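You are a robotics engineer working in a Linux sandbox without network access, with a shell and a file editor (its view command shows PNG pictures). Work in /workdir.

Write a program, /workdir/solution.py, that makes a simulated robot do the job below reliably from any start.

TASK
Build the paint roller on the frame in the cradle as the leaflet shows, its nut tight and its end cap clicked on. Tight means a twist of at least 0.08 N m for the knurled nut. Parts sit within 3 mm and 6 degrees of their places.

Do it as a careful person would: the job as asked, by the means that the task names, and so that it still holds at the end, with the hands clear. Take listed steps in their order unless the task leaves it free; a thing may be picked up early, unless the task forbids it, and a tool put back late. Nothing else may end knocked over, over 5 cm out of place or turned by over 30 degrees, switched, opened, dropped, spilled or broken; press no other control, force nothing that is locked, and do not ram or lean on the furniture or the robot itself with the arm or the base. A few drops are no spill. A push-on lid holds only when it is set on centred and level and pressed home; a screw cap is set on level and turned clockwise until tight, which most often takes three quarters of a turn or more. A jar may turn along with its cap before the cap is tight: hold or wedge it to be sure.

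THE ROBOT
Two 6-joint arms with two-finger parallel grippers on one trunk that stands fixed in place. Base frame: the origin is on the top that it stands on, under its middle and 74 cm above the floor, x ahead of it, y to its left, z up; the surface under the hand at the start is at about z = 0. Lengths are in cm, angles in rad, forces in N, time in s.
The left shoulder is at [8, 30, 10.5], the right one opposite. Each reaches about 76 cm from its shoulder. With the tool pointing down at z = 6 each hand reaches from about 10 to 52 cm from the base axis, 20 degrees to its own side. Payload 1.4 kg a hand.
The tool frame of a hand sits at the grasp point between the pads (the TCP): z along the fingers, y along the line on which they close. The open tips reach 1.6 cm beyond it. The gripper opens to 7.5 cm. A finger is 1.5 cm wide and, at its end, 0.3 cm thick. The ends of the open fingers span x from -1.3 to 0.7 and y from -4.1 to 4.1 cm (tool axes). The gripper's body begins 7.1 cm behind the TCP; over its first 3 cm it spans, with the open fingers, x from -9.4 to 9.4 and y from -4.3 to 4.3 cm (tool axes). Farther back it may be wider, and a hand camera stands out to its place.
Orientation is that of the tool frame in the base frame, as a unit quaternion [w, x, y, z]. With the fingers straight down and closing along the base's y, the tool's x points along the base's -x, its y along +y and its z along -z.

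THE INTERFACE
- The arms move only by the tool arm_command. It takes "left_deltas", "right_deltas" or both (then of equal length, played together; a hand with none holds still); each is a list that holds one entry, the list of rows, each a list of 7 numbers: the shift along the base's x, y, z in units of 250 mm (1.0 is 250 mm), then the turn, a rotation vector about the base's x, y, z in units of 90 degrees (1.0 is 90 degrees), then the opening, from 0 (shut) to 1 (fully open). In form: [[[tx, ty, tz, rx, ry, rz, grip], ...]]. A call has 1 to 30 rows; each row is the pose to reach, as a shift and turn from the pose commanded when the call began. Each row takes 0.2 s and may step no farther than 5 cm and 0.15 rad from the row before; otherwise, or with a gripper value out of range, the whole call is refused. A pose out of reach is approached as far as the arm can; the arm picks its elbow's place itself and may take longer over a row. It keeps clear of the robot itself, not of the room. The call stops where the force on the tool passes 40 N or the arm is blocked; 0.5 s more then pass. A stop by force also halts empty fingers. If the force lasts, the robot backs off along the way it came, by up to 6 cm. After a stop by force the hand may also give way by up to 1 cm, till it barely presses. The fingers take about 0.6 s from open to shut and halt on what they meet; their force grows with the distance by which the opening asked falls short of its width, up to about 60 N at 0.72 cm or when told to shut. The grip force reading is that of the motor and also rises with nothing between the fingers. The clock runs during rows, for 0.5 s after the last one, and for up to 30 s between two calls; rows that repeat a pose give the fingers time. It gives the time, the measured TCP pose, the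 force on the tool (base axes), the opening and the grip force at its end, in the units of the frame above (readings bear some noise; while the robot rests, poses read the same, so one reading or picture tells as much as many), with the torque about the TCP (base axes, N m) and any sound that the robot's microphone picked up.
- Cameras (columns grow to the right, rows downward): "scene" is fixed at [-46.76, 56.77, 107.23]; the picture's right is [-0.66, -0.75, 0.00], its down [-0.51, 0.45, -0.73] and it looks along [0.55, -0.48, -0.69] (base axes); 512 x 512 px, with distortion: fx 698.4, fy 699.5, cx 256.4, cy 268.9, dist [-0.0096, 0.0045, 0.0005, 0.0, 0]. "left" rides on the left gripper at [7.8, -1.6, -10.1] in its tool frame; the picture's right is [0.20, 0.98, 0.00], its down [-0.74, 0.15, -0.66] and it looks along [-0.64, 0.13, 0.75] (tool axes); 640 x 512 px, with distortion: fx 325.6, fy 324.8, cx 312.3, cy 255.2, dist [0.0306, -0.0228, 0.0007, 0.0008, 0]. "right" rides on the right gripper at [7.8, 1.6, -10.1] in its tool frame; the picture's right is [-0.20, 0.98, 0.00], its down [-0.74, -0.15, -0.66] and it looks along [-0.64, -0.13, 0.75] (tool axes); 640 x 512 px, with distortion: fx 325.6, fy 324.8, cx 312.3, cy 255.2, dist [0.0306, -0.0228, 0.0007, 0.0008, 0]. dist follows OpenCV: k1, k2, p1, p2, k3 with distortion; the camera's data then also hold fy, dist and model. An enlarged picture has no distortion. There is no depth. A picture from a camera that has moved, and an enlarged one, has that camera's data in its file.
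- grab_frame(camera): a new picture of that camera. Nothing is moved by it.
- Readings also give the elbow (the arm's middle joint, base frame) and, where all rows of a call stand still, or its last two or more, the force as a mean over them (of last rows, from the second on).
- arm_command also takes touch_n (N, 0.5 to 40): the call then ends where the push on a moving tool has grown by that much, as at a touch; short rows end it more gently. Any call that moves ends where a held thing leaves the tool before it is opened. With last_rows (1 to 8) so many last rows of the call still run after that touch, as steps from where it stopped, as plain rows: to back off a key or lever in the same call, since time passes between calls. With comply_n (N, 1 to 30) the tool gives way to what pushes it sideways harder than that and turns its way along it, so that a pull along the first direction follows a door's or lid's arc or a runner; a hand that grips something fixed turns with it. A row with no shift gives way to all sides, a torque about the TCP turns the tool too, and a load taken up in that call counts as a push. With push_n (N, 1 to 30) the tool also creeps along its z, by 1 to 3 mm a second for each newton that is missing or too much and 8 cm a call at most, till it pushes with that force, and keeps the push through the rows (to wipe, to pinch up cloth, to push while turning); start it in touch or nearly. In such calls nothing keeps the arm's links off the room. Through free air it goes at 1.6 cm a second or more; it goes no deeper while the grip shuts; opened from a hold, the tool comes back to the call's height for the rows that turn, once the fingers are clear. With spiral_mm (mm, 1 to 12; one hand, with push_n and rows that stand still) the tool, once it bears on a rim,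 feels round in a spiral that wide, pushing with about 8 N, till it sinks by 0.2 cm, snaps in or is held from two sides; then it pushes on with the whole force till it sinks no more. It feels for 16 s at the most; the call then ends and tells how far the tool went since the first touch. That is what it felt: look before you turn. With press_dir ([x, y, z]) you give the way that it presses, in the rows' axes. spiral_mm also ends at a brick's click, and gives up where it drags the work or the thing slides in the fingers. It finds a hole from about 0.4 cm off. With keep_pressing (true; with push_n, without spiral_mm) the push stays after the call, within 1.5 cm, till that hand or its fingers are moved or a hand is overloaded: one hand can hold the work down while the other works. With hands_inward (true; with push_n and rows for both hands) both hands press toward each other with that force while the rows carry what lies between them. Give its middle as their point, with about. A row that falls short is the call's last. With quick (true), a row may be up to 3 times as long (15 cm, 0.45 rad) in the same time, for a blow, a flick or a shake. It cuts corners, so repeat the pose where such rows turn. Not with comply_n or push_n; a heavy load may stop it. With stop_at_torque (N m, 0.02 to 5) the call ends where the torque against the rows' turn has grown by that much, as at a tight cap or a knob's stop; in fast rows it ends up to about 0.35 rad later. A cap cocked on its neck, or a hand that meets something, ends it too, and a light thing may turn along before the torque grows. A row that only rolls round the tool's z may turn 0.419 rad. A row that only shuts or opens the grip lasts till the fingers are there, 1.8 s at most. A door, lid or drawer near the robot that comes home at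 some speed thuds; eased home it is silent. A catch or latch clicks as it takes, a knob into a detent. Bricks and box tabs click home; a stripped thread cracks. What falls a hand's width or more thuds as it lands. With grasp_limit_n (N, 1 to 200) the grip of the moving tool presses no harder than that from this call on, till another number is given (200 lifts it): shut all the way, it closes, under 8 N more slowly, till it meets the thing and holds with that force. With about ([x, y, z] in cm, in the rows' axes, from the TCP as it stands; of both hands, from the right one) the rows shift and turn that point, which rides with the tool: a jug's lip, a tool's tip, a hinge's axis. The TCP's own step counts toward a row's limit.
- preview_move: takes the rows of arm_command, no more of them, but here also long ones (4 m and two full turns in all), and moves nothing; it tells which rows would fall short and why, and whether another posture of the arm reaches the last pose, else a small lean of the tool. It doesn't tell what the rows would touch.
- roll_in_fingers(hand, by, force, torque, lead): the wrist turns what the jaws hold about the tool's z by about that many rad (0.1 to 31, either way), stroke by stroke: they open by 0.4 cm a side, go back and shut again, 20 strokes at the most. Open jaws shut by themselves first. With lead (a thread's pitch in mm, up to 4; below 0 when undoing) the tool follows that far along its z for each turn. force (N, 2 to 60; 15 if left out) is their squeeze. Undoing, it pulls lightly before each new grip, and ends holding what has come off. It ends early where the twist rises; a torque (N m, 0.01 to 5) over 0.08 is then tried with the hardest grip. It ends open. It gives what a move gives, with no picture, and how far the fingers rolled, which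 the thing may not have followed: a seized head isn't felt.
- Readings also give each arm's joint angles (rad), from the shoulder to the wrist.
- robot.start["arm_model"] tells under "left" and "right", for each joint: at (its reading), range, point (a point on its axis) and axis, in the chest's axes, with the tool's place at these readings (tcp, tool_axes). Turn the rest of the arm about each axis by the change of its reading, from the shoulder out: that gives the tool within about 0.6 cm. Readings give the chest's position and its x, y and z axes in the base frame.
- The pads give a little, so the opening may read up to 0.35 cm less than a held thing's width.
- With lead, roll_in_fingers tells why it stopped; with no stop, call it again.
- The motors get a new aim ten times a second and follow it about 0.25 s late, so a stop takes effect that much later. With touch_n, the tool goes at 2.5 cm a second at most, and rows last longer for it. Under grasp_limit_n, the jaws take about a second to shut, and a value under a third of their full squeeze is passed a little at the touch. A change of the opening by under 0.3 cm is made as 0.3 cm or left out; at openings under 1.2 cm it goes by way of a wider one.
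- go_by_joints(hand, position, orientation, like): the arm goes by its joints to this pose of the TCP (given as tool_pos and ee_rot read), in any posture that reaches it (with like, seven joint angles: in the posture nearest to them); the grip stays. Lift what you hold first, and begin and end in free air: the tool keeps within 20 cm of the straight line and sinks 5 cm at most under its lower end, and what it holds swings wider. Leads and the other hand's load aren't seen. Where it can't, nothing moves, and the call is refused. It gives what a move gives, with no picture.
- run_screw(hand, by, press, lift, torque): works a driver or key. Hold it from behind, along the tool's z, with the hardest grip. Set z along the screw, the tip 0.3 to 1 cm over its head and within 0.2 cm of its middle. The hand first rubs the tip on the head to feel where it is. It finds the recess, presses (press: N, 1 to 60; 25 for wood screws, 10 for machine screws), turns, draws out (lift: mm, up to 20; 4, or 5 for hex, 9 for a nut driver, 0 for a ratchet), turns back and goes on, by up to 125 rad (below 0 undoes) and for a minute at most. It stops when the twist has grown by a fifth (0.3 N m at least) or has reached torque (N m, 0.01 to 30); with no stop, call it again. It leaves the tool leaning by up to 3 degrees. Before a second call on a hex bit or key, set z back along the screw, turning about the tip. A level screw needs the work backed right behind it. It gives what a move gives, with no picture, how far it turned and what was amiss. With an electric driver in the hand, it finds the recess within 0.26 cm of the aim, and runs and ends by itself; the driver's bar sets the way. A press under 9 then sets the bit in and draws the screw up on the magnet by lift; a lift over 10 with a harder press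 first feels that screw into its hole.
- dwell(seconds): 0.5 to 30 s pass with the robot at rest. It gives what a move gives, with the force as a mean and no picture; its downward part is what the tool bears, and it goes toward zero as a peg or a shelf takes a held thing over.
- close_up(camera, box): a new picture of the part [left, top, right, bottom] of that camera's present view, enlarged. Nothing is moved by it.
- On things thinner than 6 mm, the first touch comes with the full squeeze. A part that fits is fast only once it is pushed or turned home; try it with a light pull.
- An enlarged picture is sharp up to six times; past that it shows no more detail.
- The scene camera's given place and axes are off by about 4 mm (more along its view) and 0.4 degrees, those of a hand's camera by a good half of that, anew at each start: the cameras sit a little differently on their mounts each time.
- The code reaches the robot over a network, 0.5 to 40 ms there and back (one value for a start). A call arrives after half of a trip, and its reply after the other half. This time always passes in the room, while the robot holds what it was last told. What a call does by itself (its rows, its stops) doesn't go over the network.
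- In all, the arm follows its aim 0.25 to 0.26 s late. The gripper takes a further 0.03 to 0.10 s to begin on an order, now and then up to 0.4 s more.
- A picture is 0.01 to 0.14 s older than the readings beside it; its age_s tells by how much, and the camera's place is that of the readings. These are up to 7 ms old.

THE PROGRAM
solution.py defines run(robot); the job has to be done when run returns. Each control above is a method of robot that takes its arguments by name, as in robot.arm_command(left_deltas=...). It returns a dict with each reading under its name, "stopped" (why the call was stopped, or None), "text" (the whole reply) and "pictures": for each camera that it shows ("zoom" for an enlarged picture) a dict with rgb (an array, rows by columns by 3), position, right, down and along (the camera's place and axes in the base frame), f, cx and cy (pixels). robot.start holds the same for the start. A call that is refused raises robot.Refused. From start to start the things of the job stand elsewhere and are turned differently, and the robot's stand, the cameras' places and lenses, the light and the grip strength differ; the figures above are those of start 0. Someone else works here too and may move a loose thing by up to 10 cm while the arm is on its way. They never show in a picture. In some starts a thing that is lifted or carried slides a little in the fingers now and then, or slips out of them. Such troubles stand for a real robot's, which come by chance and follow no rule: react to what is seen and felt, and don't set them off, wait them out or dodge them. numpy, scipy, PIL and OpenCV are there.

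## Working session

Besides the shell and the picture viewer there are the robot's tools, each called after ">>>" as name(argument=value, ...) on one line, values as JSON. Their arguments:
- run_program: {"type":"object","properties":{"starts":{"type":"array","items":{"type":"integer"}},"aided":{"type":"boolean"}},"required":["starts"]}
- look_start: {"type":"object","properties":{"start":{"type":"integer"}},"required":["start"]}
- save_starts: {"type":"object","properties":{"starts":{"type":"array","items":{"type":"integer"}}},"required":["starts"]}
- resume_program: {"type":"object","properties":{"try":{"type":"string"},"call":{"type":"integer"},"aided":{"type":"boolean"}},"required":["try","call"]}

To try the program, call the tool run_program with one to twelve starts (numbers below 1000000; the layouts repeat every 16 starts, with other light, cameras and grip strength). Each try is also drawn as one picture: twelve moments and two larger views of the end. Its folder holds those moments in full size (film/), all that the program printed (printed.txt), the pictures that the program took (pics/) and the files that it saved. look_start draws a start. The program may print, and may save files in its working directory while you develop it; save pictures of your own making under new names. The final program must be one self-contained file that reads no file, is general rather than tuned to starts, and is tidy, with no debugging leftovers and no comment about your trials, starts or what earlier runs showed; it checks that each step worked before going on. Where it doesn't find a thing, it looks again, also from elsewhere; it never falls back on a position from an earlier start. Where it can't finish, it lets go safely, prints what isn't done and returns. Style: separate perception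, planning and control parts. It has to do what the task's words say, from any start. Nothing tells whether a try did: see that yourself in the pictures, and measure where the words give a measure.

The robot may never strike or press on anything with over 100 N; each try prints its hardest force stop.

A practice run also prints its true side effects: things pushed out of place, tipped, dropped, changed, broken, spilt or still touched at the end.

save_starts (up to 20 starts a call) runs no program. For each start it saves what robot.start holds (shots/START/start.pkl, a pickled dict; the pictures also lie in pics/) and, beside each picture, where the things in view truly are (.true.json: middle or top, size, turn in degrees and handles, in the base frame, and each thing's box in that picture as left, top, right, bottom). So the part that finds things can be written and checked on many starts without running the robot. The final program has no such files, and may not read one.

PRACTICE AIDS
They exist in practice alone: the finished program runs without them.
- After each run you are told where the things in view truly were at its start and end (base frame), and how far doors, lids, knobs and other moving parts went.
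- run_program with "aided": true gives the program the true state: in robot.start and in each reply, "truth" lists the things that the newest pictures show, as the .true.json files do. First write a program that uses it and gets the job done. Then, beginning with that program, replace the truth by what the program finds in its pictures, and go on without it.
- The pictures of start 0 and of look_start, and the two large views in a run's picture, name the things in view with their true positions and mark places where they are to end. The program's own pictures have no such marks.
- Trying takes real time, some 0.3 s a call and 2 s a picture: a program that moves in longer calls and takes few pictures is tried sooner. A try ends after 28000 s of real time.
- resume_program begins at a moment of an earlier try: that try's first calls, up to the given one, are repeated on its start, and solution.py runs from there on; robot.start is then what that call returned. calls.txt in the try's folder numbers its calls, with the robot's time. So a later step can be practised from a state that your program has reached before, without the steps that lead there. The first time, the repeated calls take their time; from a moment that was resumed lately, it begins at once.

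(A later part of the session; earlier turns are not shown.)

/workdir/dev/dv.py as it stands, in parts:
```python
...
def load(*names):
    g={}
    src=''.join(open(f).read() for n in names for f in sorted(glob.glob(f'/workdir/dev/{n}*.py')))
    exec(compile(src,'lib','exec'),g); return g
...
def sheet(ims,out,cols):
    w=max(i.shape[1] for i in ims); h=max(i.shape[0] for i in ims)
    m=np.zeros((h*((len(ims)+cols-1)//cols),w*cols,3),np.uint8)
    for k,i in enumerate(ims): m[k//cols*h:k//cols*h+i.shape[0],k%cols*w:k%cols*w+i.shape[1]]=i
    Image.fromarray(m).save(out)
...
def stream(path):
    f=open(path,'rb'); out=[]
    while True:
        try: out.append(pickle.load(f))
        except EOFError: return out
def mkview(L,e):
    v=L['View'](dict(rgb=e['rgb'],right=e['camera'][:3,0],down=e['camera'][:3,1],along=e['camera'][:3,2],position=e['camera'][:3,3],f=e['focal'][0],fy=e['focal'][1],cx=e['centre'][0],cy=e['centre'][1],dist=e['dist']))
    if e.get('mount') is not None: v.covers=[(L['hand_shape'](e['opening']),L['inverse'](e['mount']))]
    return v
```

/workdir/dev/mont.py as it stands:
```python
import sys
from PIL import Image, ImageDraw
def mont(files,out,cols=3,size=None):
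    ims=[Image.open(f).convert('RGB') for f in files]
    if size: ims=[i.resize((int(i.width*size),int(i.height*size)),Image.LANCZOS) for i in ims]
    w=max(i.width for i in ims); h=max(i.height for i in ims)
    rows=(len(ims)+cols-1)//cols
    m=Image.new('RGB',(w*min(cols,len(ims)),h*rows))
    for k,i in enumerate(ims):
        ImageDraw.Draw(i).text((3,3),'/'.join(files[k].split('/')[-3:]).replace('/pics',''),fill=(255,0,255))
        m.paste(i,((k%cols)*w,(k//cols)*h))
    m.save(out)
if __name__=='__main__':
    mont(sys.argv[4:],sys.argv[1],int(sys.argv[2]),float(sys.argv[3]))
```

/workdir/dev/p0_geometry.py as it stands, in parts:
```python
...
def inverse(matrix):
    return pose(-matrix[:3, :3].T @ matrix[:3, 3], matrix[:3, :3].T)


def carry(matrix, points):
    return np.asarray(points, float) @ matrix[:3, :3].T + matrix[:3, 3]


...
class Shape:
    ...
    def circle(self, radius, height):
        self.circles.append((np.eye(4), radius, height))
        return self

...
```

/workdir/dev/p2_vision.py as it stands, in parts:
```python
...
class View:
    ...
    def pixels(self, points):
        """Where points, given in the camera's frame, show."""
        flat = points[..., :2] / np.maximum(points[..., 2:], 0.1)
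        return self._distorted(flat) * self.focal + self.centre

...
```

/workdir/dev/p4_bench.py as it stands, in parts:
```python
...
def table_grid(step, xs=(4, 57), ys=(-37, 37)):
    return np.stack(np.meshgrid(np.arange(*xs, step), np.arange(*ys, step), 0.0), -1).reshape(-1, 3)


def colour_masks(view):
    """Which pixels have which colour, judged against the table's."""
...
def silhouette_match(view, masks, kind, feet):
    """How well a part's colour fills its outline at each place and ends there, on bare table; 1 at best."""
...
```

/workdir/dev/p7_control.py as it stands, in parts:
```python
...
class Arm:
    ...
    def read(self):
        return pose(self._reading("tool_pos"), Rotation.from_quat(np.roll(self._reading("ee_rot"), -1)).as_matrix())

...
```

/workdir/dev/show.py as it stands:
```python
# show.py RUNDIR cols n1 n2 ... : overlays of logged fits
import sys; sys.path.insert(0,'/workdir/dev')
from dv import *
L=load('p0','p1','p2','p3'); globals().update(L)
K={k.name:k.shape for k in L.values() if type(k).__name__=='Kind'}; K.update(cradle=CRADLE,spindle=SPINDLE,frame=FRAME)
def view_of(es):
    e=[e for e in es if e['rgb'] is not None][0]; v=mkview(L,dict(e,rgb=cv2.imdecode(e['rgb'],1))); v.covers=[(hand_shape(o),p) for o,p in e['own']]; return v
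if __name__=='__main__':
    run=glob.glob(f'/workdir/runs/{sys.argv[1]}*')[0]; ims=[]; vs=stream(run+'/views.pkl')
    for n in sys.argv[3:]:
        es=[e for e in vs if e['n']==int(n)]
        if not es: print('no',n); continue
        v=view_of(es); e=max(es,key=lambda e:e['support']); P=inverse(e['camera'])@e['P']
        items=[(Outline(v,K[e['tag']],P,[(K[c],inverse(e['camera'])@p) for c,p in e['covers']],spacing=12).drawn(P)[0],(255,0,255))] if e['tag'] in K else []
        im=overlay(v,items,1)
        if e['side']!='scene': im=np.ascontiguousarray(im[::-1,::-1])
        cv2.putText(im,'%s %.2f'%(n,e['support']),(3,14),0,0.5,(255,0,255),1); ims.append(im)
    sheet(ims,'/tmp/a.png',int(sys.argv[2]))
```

>>> resume_program(try="025_start5", call=32, aided=true)

```text
start 5: the program ran to its end; ended at 54 s after 16 calls; force stops 0; side effects: none; picture: runs/026_start5/film.png
truly, at the start (base frame, cm): spindle collar middle [35.6, 21.5, 0.5], turned 178.0 degrees; spindle collar middle [25.4, -14.9, 0.5], turned 24.0 degrees; flanged roller hub middle [14.3, 5.1, 0.9], turned 94.0 degrees; roller cage middle [38.0, -8.1, 2.4], turned -126.0 degrees; plain roller hub middle [41.8, 8.6, 0.7], turned 79.0 degrees; roller sleeve middle [23.4, 25.0, 5.1], turned -125.0 degrees; knurled nut middle [23.1, 15.0, 0.6], turned -136.0 degrees; roller end cap middle [41.1, -23.6, 0.6], turned -142.0 degrees; folded teal t-shirt middle [33.7, 42.5, 3.1], turned -89.0 degrees; folded teal t-shirt middle [34.0, 42.9, 1.0], turned -91.0 degrees; roller frame middle [36.2, 1.0, 9.3], turned 0.0 degrees; leaflet middle [64.3, 2.0, 13.3], turned -95.0 degrees
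truly, at the end (base frame, cm): spindle collar middle [35.6, 21.5, 0.5], turned 178.0 degrees; spindle collar middle [25.4, -14.9, 0.5], turned 24.0 degrees; flanged roller hub middle [14.3, 5.1, 0.9], turned 94.0 degrees; roller cage middle [38.0, -8.1, 2.4], turned -126.0 degrees; plain roller hub middle [41.8, 8.6, 0.7], turned 79.0 degrees; roller sleeve middle [18.7, 29.5, 2.8], turned -150.0 degrees; knurled nut middle [23.1, 15.0, 0.6], turned -136.0 degrees; roller end cap middle [41.1, -23.6, 0.6], turned -142.0 degrees; folded teal t-shirt middle [33.7, 42.5, 3.1], turned -89.0 degrees; folded teal t-shirt middle [34.0, 42.9, 1.0], turned -91.0 degrees; roller frame middle [36.2, 1.0, 9.3], turned 0.0 degrees; leaflet middle [64.3, 2.0, 13.3], turned -95.0 degrees
```

```bash
cd /workdir && cat runs/026_start5/out.txt | cut -c1-200; python3 dev/mont.py /tmp/a.png 4 0.8 $(ls runs/026_start5/pics/*zoom.png | tail -8)
```

```text
30 5 [25.52, 24.93, 18.52] [([23.4, 25.0, 5.1], 0)] cam [14.38 29.49 24.88] c 4.00
32 7 [27.94, 24.46, 15.74] [([22.0, 26.7, 5.2], 4)] cam [16.28 27.09 22.38] c 2.72
34 9 [30.6, 23.25, 12.99] [([18.7, 29.5, 2.8], 90)] cam [18.73 23.74 19.86] c 4.00
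36 11 [32.86, 22.65, 9.89] [([18.7, 29.5, 2.8], 90)] cam [21.12 20.98 16.89] c 4.00
38 12 [33.42, 22.39, 8.48] [([18.7, 29.5, 2.8], 90)] cam [21.9  20.03 15.66] c 2.78
40 13 [34.09, 22.3, 7.36] [([18.7, 29.5, 2.8], 90)] cam [22.78 19.21 14.62] c 2.04
42 14 [34.58, 22.06, 6.19] [([18.7, 29.5, 2.8], 90)] cam [23.5  18.39 13.55] c 1.98
44 17 [35.49, 22.05, 4.39] [([18.7, 29.5, 2.8], 90)] cam [24.85 17.37 11.83] c 1.56
```

View /tmp/a.png

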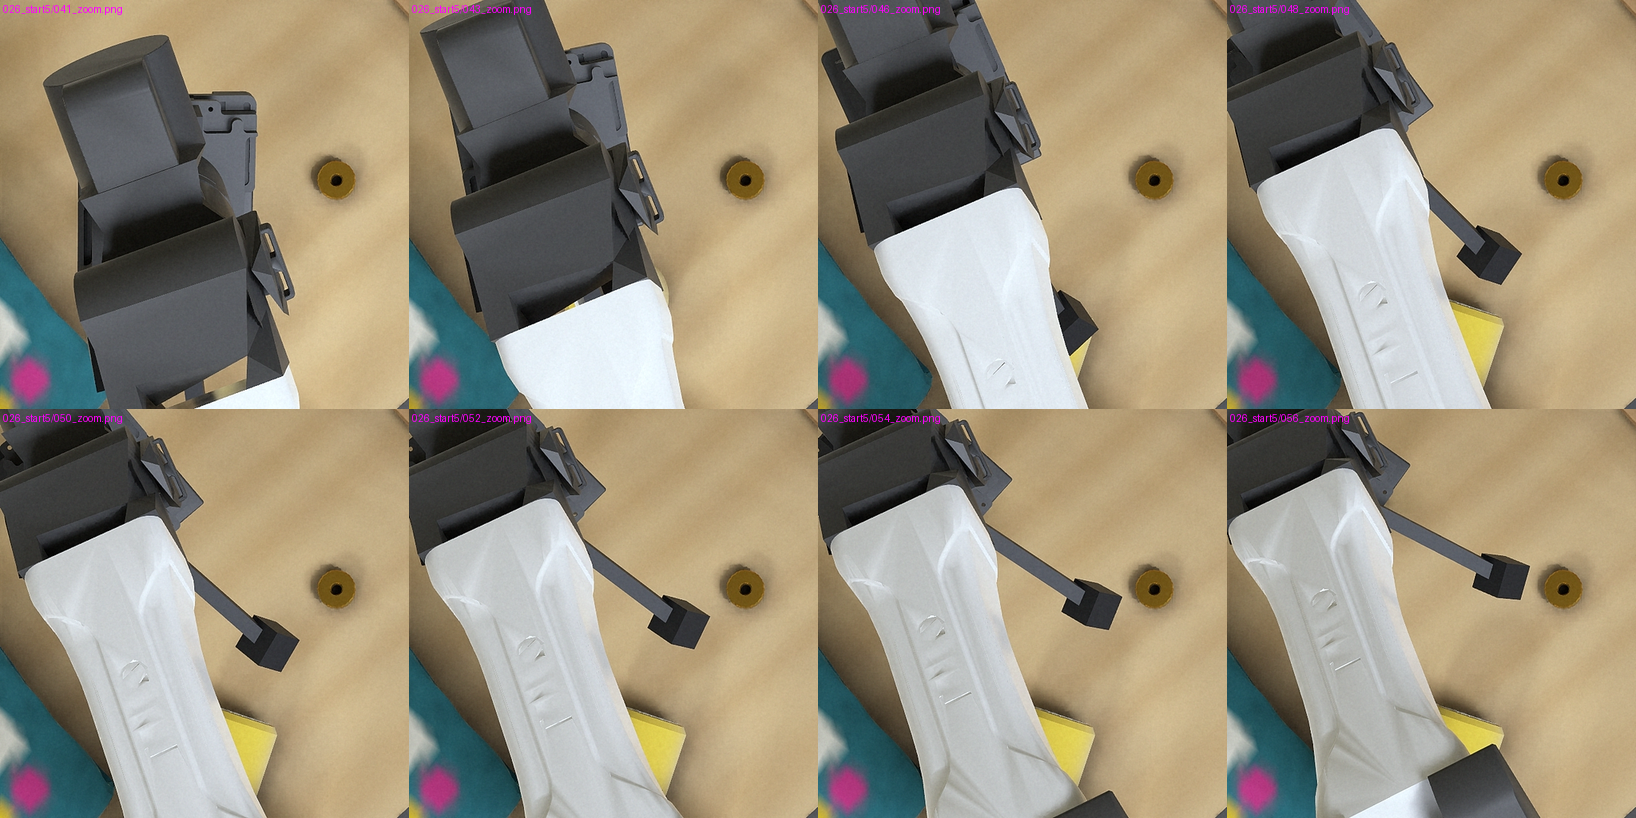

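```bash
cd /workdir
cat > dev/st.py <<'E'
# threading statistics: st.py RUNPREFIX...
import sys,glob,re
for f in sorted(sum((glob.glob(f'/workdir/runs/{p}*/out.txt') for p in sys.argv[1:]),[])):
    o=[];k='';n=0;side=''
    for l in open(f):
        if ' fetched ' in l: side=l.split()[2][0]
        if '=====' in l: k=l.split()[2][:3]
        if 'SAVED thread' in l: n=0
        if '  spindle ' in l and 'fit' not in l: n+=1
        if 'THREADED' in l: o.append(f'{k}{side}{n}')
        if '!! thread' in l: o.append(f'{k}{side}X{n}')
    print(f.split('/')[3],' '.join(o))
E
python3 dev/st.py 022 025; echo; grep -v "   fit" runs/025_start8/out.txt | grep -B14 -A8 "recover" | head -60 | cut -c1-190
```

```text
022_start0 
022_start11 colr1 flal7 cagl1 plar1 coll1 nutl1 slel1 endr1
022_start2 colr1 flar1 cagl1 plar3 coll1
022_start7 coll3 flal1 cagr1 plar1 colr1 nutr1 slel1 endr1
025_start0 coll1 flar1 cagl1 plar1 coll2 nutl1 slel1 endr1
025_start1 coll3 flal1 cagl1 plal2
025_start10 colr3 flal1 cagl1 plar1 coll1 nutr1 slel1 endr1
025_start2 
025_start3 colr1 flal1 cagl1 plar1 colr1 nutr1 slelX0 slel1 endr1
025_start4 
025_start5 coll3 flal1 cagr1 plal1 colr1 nutl1
025_start6 colr1 flal1 cagl1 plar7 coll1 nutr1 slel1 endl1
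025_start8 colr3 flal2 cagr1 plal1 colr1 nutr1 slel1 endr1
025_start9 colr1 flal1 cagl1 plal1 colrX7 colr3 nutr1 slel1 endl1

55   spindle [-0.13  0.29 16.39]
58   rel collar [-0.51 -0.13 16.57] F [1.7 3.  1.9] [([24.7, 0.8, 16.9], 3), ([17.3, 2.8, 0.5], 0)]
60   rel collar [-0.22 -0.02 16.85] F [2.  1.7 1.5] [([24.8, 1.1, 17.2], 1), ([17.3, 2.8, 0.5], 0)]
63   rel collar [-0.41  0.05 16.34] F [0.4 1.2 8.9] [([24.6, 1.0, 16.7], 1), ([17.3, 2.8, 0.5], 0)]
66   spindle [-0.08  0.3  16.39]
69   rel collar [-0.14 -0.07 16.72] F [1.7 2.9 2. ] [([24.9, 1.2, 17.1], 2), ([17.3, 2.8, 0.5], 0)]
72   rel collar [ 0.04  0.07 15.83] F [2.1 2.9 1.7] [([24.9, 1.4, 16.2], 2), ([17.3, 2.8, 0.5], 0)]
72 THREADED
72   rel collar [ 0.04  0.07 15.83] F [2.1 2.9 1.7] [([24.9, 1.4, 16.2], 2), ([17.3, 2.8, 0.5], 0)]
73   rel collar [-0.02 -0.11 13.35] F [0.9 2.5 0.9] [([24.9, 1.4, 16.2], 2), ([17.3, 2.8, 0.5], 0)]
74   rel collar [ 0.05  0.04 10.82] F [1.4 2.8 0.9] [([24.9, 1.4, 16.2], 2), ([17.3, 2.8, 0.5], 0)]
75   rel collar [-0.03  0.05  9.05] F [2.5 2.3 1.3] [([24.9, 1.4, 16.2], 2), ([17.3, 2.8, 0.5], 0)]
75  release F [2.5 2.3 1.3] M 0.01
79 ON collar None [([25.0, 1.0, 4.4], 1), ([17.3, 2.8, 0.5], 0)]
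79 recover 3.67 [24.15  1.32 19.6 ]
82 ON collar 0.04 [([25.0, 1.0, 4.4], 1), ([17.3, 2.8, 0.5], 0)]
82 ===== flanged hub cpu 26
82 SAVED flanged hub
83  go right [ 21.98 -25.87  20.88] miss 0.18 margin 10.72
85  grasp left True aside 15 tilt 16
85 fetch flanged hub [27.65 13.46] [([28.7, 13.3, 0.9], 0)]
88  go left [27.66 13.37  5.6 ] miss 0.31 margin 44.42
90   foot flanged hub [27.92 13.57  0.01] F -0.20
--
407 SAVED thread
408  go right [23.85  1.5  20.91] miss 0.20 margin 5.94
410   spindle [-0.2   0.32 16.39]
413   rel end cap [-0.16  0.09 16.66] F [0.9 1.8 1.4] [([24.7, 1.3, 17.2], 2)]
416   rel end cap [-0.08 -0.01 15.86] F [1.9 2.2 1.8] [([24.8, 1.3, 16.4], 2)]
416 THREADED
416   rel end cap [-0.08 -0.01 15.86] F [1.9 2.2 1.8] [([24.8, 1.3, 16.4], 2)]
416  release F [1.9 2.2 1.8] M 0.02
420 ON end cap 0.12 [([24.8, 1.3, 16.2], 1)]
420 ===== click
420 SAVED click
430   HEARD snap
431  pressed [24.04  1.78 19.19] [-0.2 -1.3 -1.7]
432 CLICKED [([24.9, 1.1, 10.3], 1), ([24.8, 1.3, 16.2], 1)]
432 recover 0.00 [24.15  1.95 20.33]
434  go right [ 21.94 -26.13  20.93] miss 0.16 margin 10.35
434 END cpu 105
```

```bash
cd /workdir && grep -v "   fit" runs/025_start9/out.txt | grep -B6 -A6 "!! go\|!! fetch" | cut -c1-190; grep -v "   fit" runs/025_start9/out.txt | grep -B36 "!! thread it would" | cut -c1-150
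```

```text
160 ON plain hub -0.00 [([25.0, 1.2, 12.1], 1)]
160 ===== collar cpu 52
160 SAVED collar
161  go left [21.97 26.03 21.15] miss 0.16 margin 8.95
163  grasp left True aside 38 tilt 16
163 fetch collar [39.86 -6.05] [([25.1, 1.0, 4.4], 1), ([39.4, -7.1, 0.5], 0)]
164 !! go there is no free way
164 !! fetch there is no free way
164 recover 3.67 [21.81 26.12 21.09]
167  grasp right True aside -37 tilt 16
167 fetch collar [39.84 -6.04] [([25.1, 1.0, 4.4], 1), ([39.4, -7.1, 0.5], 0)]
169  go right [39.67 -6.13  4.76] miss 0.39 margin 40.38
171   foot collar [40.06 -6.71 -0.01] F 0.30
174   foot collar [40.08 -6.65  0.01] F 1.30
--
515   foot end cap [ 9.73 -5.05  0.12] F 0.80
516   SHORT ["right hand out of reach, approached as far as the arm can: row 2 (row 2: the arm would meet the robot's body; short by 0.6 cm and 0.035 rad)"]
517   foot end cap [ 9.74 -5.05  0.12] F 0.70
518   SHORT ["right hand out of reach, approached as far as the arm can: row 2 (row 2: the arm would meet the robot's body; short by 0.8 cm and 0.035 rad)"]
519   foot end cap [ 9.74 -5.04  0.12] F 0.60
519  release F [-0.3  2.5  0.6] M 0.01
520 !! fetch the fingers missed it
520 recover 6.49 [10.37 -5.25  4.81]
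522  go right [ 22.   -26.22  21.06] miss 0.23 margin 8.87
524   PREVIEW left hand would fall short: row 1, 2 (row 1: the arm would meet the robot's body; short by 10.3 cm and 0.279 rad; anothe
524  grasp left False aside 90 tilt 16
525   PREVIEW left hand would fall short: row 1, 2 (row 1: the arm would meet the robot's body; short by 10.5 cm and 0.297 rad; anothe
525  grasp left False aside 90 tilt 16
164 recover 3.67 [21.81 26.12 21.09]
167  grasp right True aside -37 tilt 16
167 fetch collar [39.84 -6.04] [([25.1, 1.0, 4.4], 1), ([39.4, -7.1, 0.5], 0)]
169  go right [39.67 -6.13  4.76] miss 0.39 margin 40.38
171   foot collar [40.06 -6.71 -0.01] F 0.30
174   foot collar [40.08 -6.65  0.01] F 1.30
176   foot collar [40.06 -6.63  0.03] F 1.60
179 fetched right 1.69 [0.25 0.01 1.72] [-0.28  0.   -0.96]
179 SAVED thread
180  go right [25.47  1.28 19.62] miss 0.45 margin 9.94
182   spindle [-0.15  0.   16.4 ]
185   rel collar [ 0.27  0.05 16.94] F [1.8 2.4 3. ] [([25.1, 1.0, 4.4], 1), ([25.0, 1.3, 17.3], 1)]
187   rel collar [-0.08 -0.04 16.94] F [1.  2.6 1.8] [([25.1, 1.0, 4.4], 1), ([24.9, 0.9, 17.3], 1)]
190   rel collar [-0.11  0.08 16.33] F [0.6 0.4 9.2] [([25.1, 1.0, 4.4], 1), ([24.7, 0.9, 16.7], 1)]
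193   spindle [-0.16  0.3  16.4 ]
196   rel collar [-0.55 -0.03 16.68] F [2.2 3.  1.9] [([25.1, 1.0, 4.4], 1), ([24.6, 0.9, 17.0], 2)]
198   rel collar [-0.32 -0.02 17.19] F [1.5 2.4 1.1] [([25.1, 1.0, 4.4], 1), ([24.7, 1.1, 17.6], 1)]
201   rel collar [-0.15  0.05 16.33] F [ 0.2  0.1 11.7] [([25.1, 1.0, 4.4], 1), ([24.7, 1.2, 16.7], 1)]
204   spindle [-0.13  0.32 16.39]
208   rel collar [-0.11 -0.06 16.79] F [1.3 2.6 2.4] [([25.1, 1.0, 4.4], 1), ([24.9, 1.2, 17.2], 2)]
211   rel collar [ 0.02  0.19 16.31] F [-0.7  0.2  9.9] [([25.1, 1.0, 4.4], 1), ([24.8, 1.4, 16.7], 1)]
214   spindle [-0.18  0.28 16.39]
217   rel collar [-0.29 -0.12 16.75] F [1.7 3.1 1.7] [([25.1, 1.0, 4.4], 1), ([24.8, 1.0, 17.1], 3)]
219   rel collar [-0.16  0.24 17.02] F [2.6 3.6 1.6] [([25.1, 1.0, 4.4], 1), ([24.6, 1.3, 17.4], 1)]
222   rel collar [-0.22  0.1  16.32] F [-0.5  0.8 10.9] [([25.1, 1.0, 4.4], 1), ([24.7, 1.2, 16.7], 1)]
225   spindle [-0.16  0.28 16.39]
229   rel collar [-0.32 -0.16 16.9 ] F [1.8 1.1 1.1] [([25.1, 1.0, 4.4], 1), ([24.9, 1.0, 17.3], 2)]
232   rel collar [-0.18 -0.13 16.33] F [-0.1  1.  10.2] [([25.1, 1.0, 4.4], 1), ([24.9, 1.1, 16.7], 1)]
235   spindle [-0.14  0.32 16.4 ]
238   rel collar [-0.79  0.05 16.78] F [1.3 2.7 2.1] [([25.1, 1.0, 4.4], 1), ([24.4, 0.7, 17.2], 2)]
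240   rel collar [-0.46  0.01 16.9 ] F [1.9 1.9 1.1] [([25.1, 1.0, 4.4], 1), ([24.6, 1.0, 17.2], 2)]
243   rel collar [-0.42  0.02 16.32] F [0.9 1.1 7.7] [([25.1, 1.0, 4.4], 1), ([24.6, 1.0, 16.7], 1)]
246   spindle [-0.11  0.36 16.39]
249   rel collar [-0.28 -0.11 16.57] F [1.8 2.9 2. ] [([25.1, 1.0, 4.4], 1), ([24.9, 1.1, 16.9], 3)]
251   rel collar [ 0.37  0.02 17.04] F [1.9 3.2 2.5] [([25.1, 1.0, 4.4], 1), ([25.1, 1.7, 17.4], 2)]
254   rel collar [ 0.07  0.19 16.33] F [0.  1.2 9.6] [([25.1, 1.0, 4.4], 1), ([24.8, 1.5, 16.7], 1)]
255 !! thread it would not go over the spindle
```

```bash
cd /workdir && cat > dev/st2.py <<'E'
# rel after threading / at blocked probes
import sys,glob,re
import numpy as np
T={}
for f in sorted(sum((glob.glob(f'/workdir/runs/{p}*/out.txt') for p in sys.argv[1:]),[])):
    o=[];k='';side='';L=open(f).read().split('\n'); bl=[]
    for i,l in enumerate(L):
        if ' fetched ' in l: side=l.split()[2][0]
        if '=====' in l: k=l.split()[2][:3]
        if '  rel ' in l:
            v=np.array(l.split('[')[1].split(']')[0].split(),float); F=np.array(l.split('[')[2].split(']')[0].split(),float)
            if F[2]>5.5 and 16.1<v[2]<16.7 and k not in('sle','end'): bl.append(v)
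        if 'THREADED' in l and k not in ('sle',): o.append('%s%s(%+.2f,%+.2f)'%(k,side,*v[:2])); T.setdefault(k,[]).append(v[:2])
    if o: print(f.split('/')[3][4:].ljust(8),' '.join(o),'| blocked z',' '.join('%.2f'%b[2] for b in bl[:8]))
for k,v in T.items(): print(k,np.mean(v,0).round(2),np.std(v,0).round(2))
E
python3 dev/st2.py 022 025;  grep -v "   fit" runs/025_start6/out.txt | grep -A60 "===== plain" | grep "rel\|spindle" | head -32 | cut -c1-120
```

```text
start11  colr(-0.12,-0.04) flal(+0.19,-0.02) cagl(-0.06,-0.05) plar(-0.06,+0.05) coll(-0.09,+0.01) nutl(-0.22,-0.03) endr(-0.14,-0.04) | blocked z 16.31 16.32 16.32 16.32 16.32 16.33
start2   colr(-0.12,-0.02) flar(+0.00,+0.02) cagl(+0.03,-0.07) plar(+0.01,+0.00) coll(-0.18,+0.02) | blocked z 16.34 16.34
start7   coll(+0.06,+0.01) flal(+0.06,-0.03) cagr(-0.03,+0.04) plar(-0.12,+0.01) colr(-0.02,-0.01) nutr(-0.17,+0.04) endr(-0.20,-0.03) | blocked z 16.32 16.32
start0   coll(-0.01,+0.07) flar(+0.04,+0.03) cagl(+0.01,-0.01) plar(-0.15,+0.00) coll(-0.25,+0.02) nutl(-0.10,-0.01) endr(-0.17,+0.06) | blocked z 16.29
start1   coll(+0.13,-0.03) flal(+0.09,+0.03) cagl(+0.03,-0.01) plal(-0.20,-0.07) | blocked z 16.33 16.31 16.36
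start10  colr(+0.05,+0.01) flal(-0.03,-0.01) cagl(-0.14,-0.01) plar(-0.03,+0.02) coll(-0.25,-0.01) nutr(-0.14,+0.06) endr(-0.13,-0.02) | blocked z 16.32 16.31
start3   colr(-0.05,+0.02) flal(-0.03,-0.05) cagl(+0.04,-0.01) plar(-0.04,-0.09) colr(+0.03,+0.03) nutr(-0.24,+0.03) endr(-0.18,-0.07) | blocked z 
start5   coll(+0.01,+0.04) flal(+0.01,-0.00) cagr(-0.10,+0.00) plal(-0.08,+0.05) colr(-0.12,+0.03) nutl(-0.16,-0.03) | blocked z 16.33 16.33
start6   colr(-0.04,+0.05) flal(-0.01,-0.00) cagl(-0.12,+0.02) plar(+0.13,-0.00) coll(-0.19,+0.03) nutr(+0.02,-0.01) endl(-0.15,+0.09) | blocked z 16.27 16.28 16.28 16.29 16.28 16.28
start8   colr(+0.04,+0.07) flal(-0.19,+0.08) cagr(+0.03,-0.02) plal(-0.15,-0.03) colr(-0.14,-0.01) nutr(-0.18,+0.01) endr(-0.08,-0.01) | blocked z 16.33 16.34 16.34
start9   colr(-0.06,+0.02) flal(-0.01,+0.01) cagl(-0.11,-0.02) plal(-0.08,+0.02) colr(+0.11,-0.04) nutr(-0.10,-0.04) endl(-0.18,-0.02) | blocked z 16.33 16.33 16.31 16.32 16.33 16.32 16.33 16.32
col [-0.06  0.01] [0.11 0.03]
fla [0.01 0.01] [0.09 0.03]
cag [-0.04 -0.01] [0.07 0.03]
pla [-0.07 -0.  ] [0.09 0.04]
nut [-0.14  0.  ] [0.07 0.03]
end [-0.15 -0.01] [0.04 0.05]
141   spindle [-0.11  0.24 16.39]
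144   rel plain hub [-0.11 -0.01 16.56] F [2.9 2.7 2. ] [([24.8, 1.1, 17.2], 2)]
147   rel plain hub [-0.15 -0.03 16.27] F [1.  0.4 8.7] [([24.8, 1.1, 16.9], 1)]
150   spindle [-0.11  0.31 16.39]
153   rel plain hub [-0.36 -0.01 16.71] F [1.7 3.1 1. ] [([24.7, 1.0, 17.4], 2)]
156   rel plain hub [-0.37 -0.   16.28] F [ 0.6  0.4 10.3] [([24.7, 1.0, 17.0], 1)]
159   spindle [-0.14  0.34 16.39]
162   rel plain hub [-0.31 -0.08 16.63] F [1.7 3.2 1.8] [([24.8, 1.1, 17.3], 3)]
164   rel plain hub [ 0.1   0.03 16.96] F [2.2 2.8 1.7] [([24.9, 1.4, 17.6], 2)]
167   rel plain hub [-0.11  0.01 16.28] F [ 0.   1.1 10.6] [([24.8, 1.2, 16.9], 1)]
170   spindle [-0.15  0.31 16.39]
173   rel plain hub [-0.39 -0.02 16.7 ] F [1.7 2.3 1.9] [([24.6, 1.0, 17.3], 3)]
175   rel plain hub [-0.05  0.26 16.89] F [1.2 2.6 1.4] [([24.6, 1.4, 17.5], 2)]
178   rel plain hub [-0.21  0.16 16.29] F [0.8 1.6 8.3] [([24.6, 1.2, 16.9], 1)]
181   spindle [-0.14  0.32 16.39]
184   rel plain hub [-0.43 -0.39 16.63] F [1.6 2.4 2. ] [([25.0, 0.8, 17.3], 3)]
186   rel plain hub [-0.13 -0.05 16.93] F [1.6 2.5 0.7] [([24.8, 1.2, 17.6], 2)]
189   rel plain hub [-0.13 -0.24 16.28] F [0.8 0.8 9.4] [([25.0, 1.0, 17.0], 1)]
192   spindle [-0.15  0.28 16.39]
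195   rel plain hub [-0.72 -0.06 16.64] F [1.4 2.6 1.3] [([24.5, 0.7, 17.3], 3)]
197   rel plain hub [-0.38  0.04 16.86] F [2.3 2.5 2.1] [([24.6, 1.0, 17.5], 1)]
200   rel plain hub [-0.5   0.02 16.28] F [0.4 0.9 8.5] [([24.6, 0.8, 16.9], 1)]
203   spindle [-0.14  0.3  16.39]
206   rel plain hub [-0.11 -0.06 16.73] F [1.1 3.  1.6] [([24.9, 1.2, 17.4], 3)]
208   rel plain hub [ 0.15  0.01 16.88] F [1.6 3.3 2. ] [([24.9, 1.4, 17.5], 2)]
211   rel plain hub [ 0.13 -0.   15.75] F [2.  2.3 1.8] [([24.9, 1.4, 16.4], 2)]
211   rel plain hub [ 0.13 -0.   15.75] F [2.  2.3 1.8] [([24.9, 1.4, 16.4], 2)]
212   rel plain hub [ 0.04 -0.05 13.37] F [1.6 2.3 1.3] [([24.9, 1.4, 16.4], 2)]
213   rel plain hub [ 0.03  0.07 11.72] F [1.4 1.4 0.6] [([24.9, 1.4, 16.4], 2)]
213  release F [1.4 1.4 0.6] M 0.04
235   spindle [-0.15  0.24 16.39]
238   rel collar [-0.25 -0.08 16.98] F [ 1.2 -3.1  2.2] [([24.7, 1.3, 17.1], 2), ([24.8, 1.0, 4.4], 1)]
```

```bash
cd /workdir && cat > dev/st3.py <<'E'
import sys,glob,re
import numpy as np
for f in sorted(sum((glob.glob(f'/workdir/runs/{p}*/out.txt') for p in sys.argv[1:]),[])):
    k='';side='';L=open(f).read().split('\n'); bl=[]; sp=None
    for i,l in enumerate(L):
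        if ' fetched ' in l: side=l.split()[2][0]
        if '=====' in l: k=l.split()[2][:3]
        if '  spindle ' in l and 'fit' not in l: sp=np.array(l.split('[')[1].split(']')[0].split(),float)
        if '  rel ' in l:
            v=np.array(l.split('[')[1].split(']')[0].split(),float); F=np.array(l.split('[')[2].split(']')[0].split(),float)
            if F[2]>5.5 and 16.1<v[2]<16.7 and k not in('sle','end'): bl.append('(%+.2f,%+.2f|%+.2f,%+.2f)'%(*v[:2],*sp[:2]))
        if 'THREADED' in l:
            if bl: print(f.split('/')[3][4:].ljust(8),k,side,' '.join(bl[:4]),'-> (%+.2f,%+.2f|%+.2f,%+.2f)'%(*v[:2],*sp[:2]))
            bl=[]
E
python3 dev/st3.py 022 025; grep -h "ON " runs/025_start*/out.txt | awk '{print $3,($4=="hub"||$4=="cap")?$5:$4}' | sort | awk '{a[$1]=a[$1]" "$2} END{for(k in a)print k,a[k]}'
```

```text
start11  fla l (-0.11,-0.03|-0.08,-0.31) (-0.29,-0.03|-0.11,-0.25) (-0.03,-0.00|-0.10,-0.24) (-0.16,+0.13|-0.11,-0.24) -> (+0.19,-0.02|-0.12,-0.25)
start2   pla r (-0.01,+0.11|-0.21,-0.10) (-0.27,+0.00|-0.13,+0.27) -> (+0.01,+0.00|-0.05,+0.37)
start7   col l (+0.05,-0.12|-0.04,-0.01) (-0.32,+0.00|-0.14,-0.26) -> (+0.06,+0.01|-0.14,-0.26)
start0   col l (-0.19,-0.04|-0.13,-0.33) -> (-0.25,+0.02|-0.10,-0.42)
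start1   col l (+0.07,-0.17|+0.02,-0.01) (-0.32,-0.02|+0.02,-0.01) -> (+0.13,-0.03|-0.12,-0.26)
start1   pla l (+0.15,-0.13|+0.00,+0.09) -> (-0.20,-0.07|-0.21,-0.26)
start10  col r (+0.11,+0.18|-0.09,-0.05) (-0.32,+0.05|-0.17,+0.30) -> (+0.05,+0.01|-0.15,+0.29)
start5   col l (+0.08,-0.20|-0.05,-0.00) (-0.19,-0.02|-0.10,-0.29) -> (+0.01,+0.04|-0.16,-0.28)
start6   pla r (-0.15,-0.03|-0.11,+0.24) (-0.37,-0.00|-0.11,+0.31) (-0.11,+0.01|-0.14,+0.34) (-0.21,+0.16|-0.15,+0.31) -> (+0.13,-0.00|-0.14,+0.30)
start8   col r (-0.02,+0.14|-0.10,-0.01) (-0.41,+0.05|-0.13,+0.29) -> (+0.04,+0.07|-0.08,+0.30)
start8   fla l (+0.23,-0.10|+0.10,+0.07) -> (-0.19,+0.08|-0.08,-0.10)
start9   col r (-0.11,+0.08|-0.15,+0.00) (-0.15,+0.05|-0.16,+0.30) (+0.02,+0.19|-0.13,+0.32) (-0.22,+0.10|-0.18,+0.28) -> (+0.11,-0.04|-0.18,+0.31)
end  0.08 0.09 0.12 0.12 0.30 0.32
plain  -0.00 0.05 0.08 0.09 0.14 0.24 0.38 0.45
nut  0.29 0.31 0.31 0.32 0.36 0.41 0.43
flanged  -0.04 0.01 0.04 0.09 0.09 0.10 0.12 0.14
cage  0.08 0.08 0.09 0.10 0.14 0.15 0.15 0.16
sleeve  0.28 0.29 0.30 0.31 0.34 0.35
collar  -0.06 0.04 0.09 0.13 0.13 0.17 0.23 0.25 0.34 0.44 0.52 0.58 0.58 0.65 0.69 None
```

```bash
cd /workdir && cat > dev/m9.py <<'E'
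# masks and best match for one kind in logged views: RUN kind x y n...
import sys; sys.path.insert(0,'/workdir/dev')
from dv import *
import show
L=load('p0','p1','p2','p3','p4'); globals().update(L)
run=glob.glob(f'/workdir/runs/{sys.argv[1]}*')[0]; vs=stream(run+'/views.pkl'); kind=L[sys.argv[2]]; x,y=map(float,sys.argv[3:5]); ims=[]
b=pickle.load(open(sorted(glob.glob(run+'/state_*.pkl'))[0],'rb'))['bench']
for n in sys.argv[5:]:
    es=[e for e in vs if e['n']==int(n)]
    if not es: print('no',n); continue
    e=es[0]; v=mkview(L,dict(e,rgb=cv2.imdecode(e['rgb'],1))); v.camera=b['cradle']@inverse(e['P'])@v.camera
    m=colour_masks(v); feet=table_grid(0.3,(x-2,x+2),(y-2,y+2)); s=silhouette_match(v,m,kind,feet); print(n,s.max().round(2),feet[s.argmax()])
    im=v.rgb.astype(np.uint8); o=im.copy()//2
    for c,col in dict(table=(90,60,30),yellow=(255,255,0),green=(0,255,0),black=(0,0,255),white=(255,255,255)).items(): o[m[c]]=col
    px=v.pixels(carry(inverse(v.camera),kind.hull.corners+feet[s.argmax()]))
    for p in px: cv2.circle(o,tuple(np.int32(p)),1,(255,0,255),-1)
    ims.append(np.vstack([im,o]))
sheet(ims,'/tmp/a.png',len(ims))
E
python3 dev/m9.py 025_start3 SLEEVE 16 9.3 390 393 395 409
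```

```text
390 0.82 [16.1  9.4  0. ]
393 0.39 [17.   7.9  0. ]
395 -1.71 [17.9  7.3  0. ]
409 1.0 [15.8  8.8  0. ]
```

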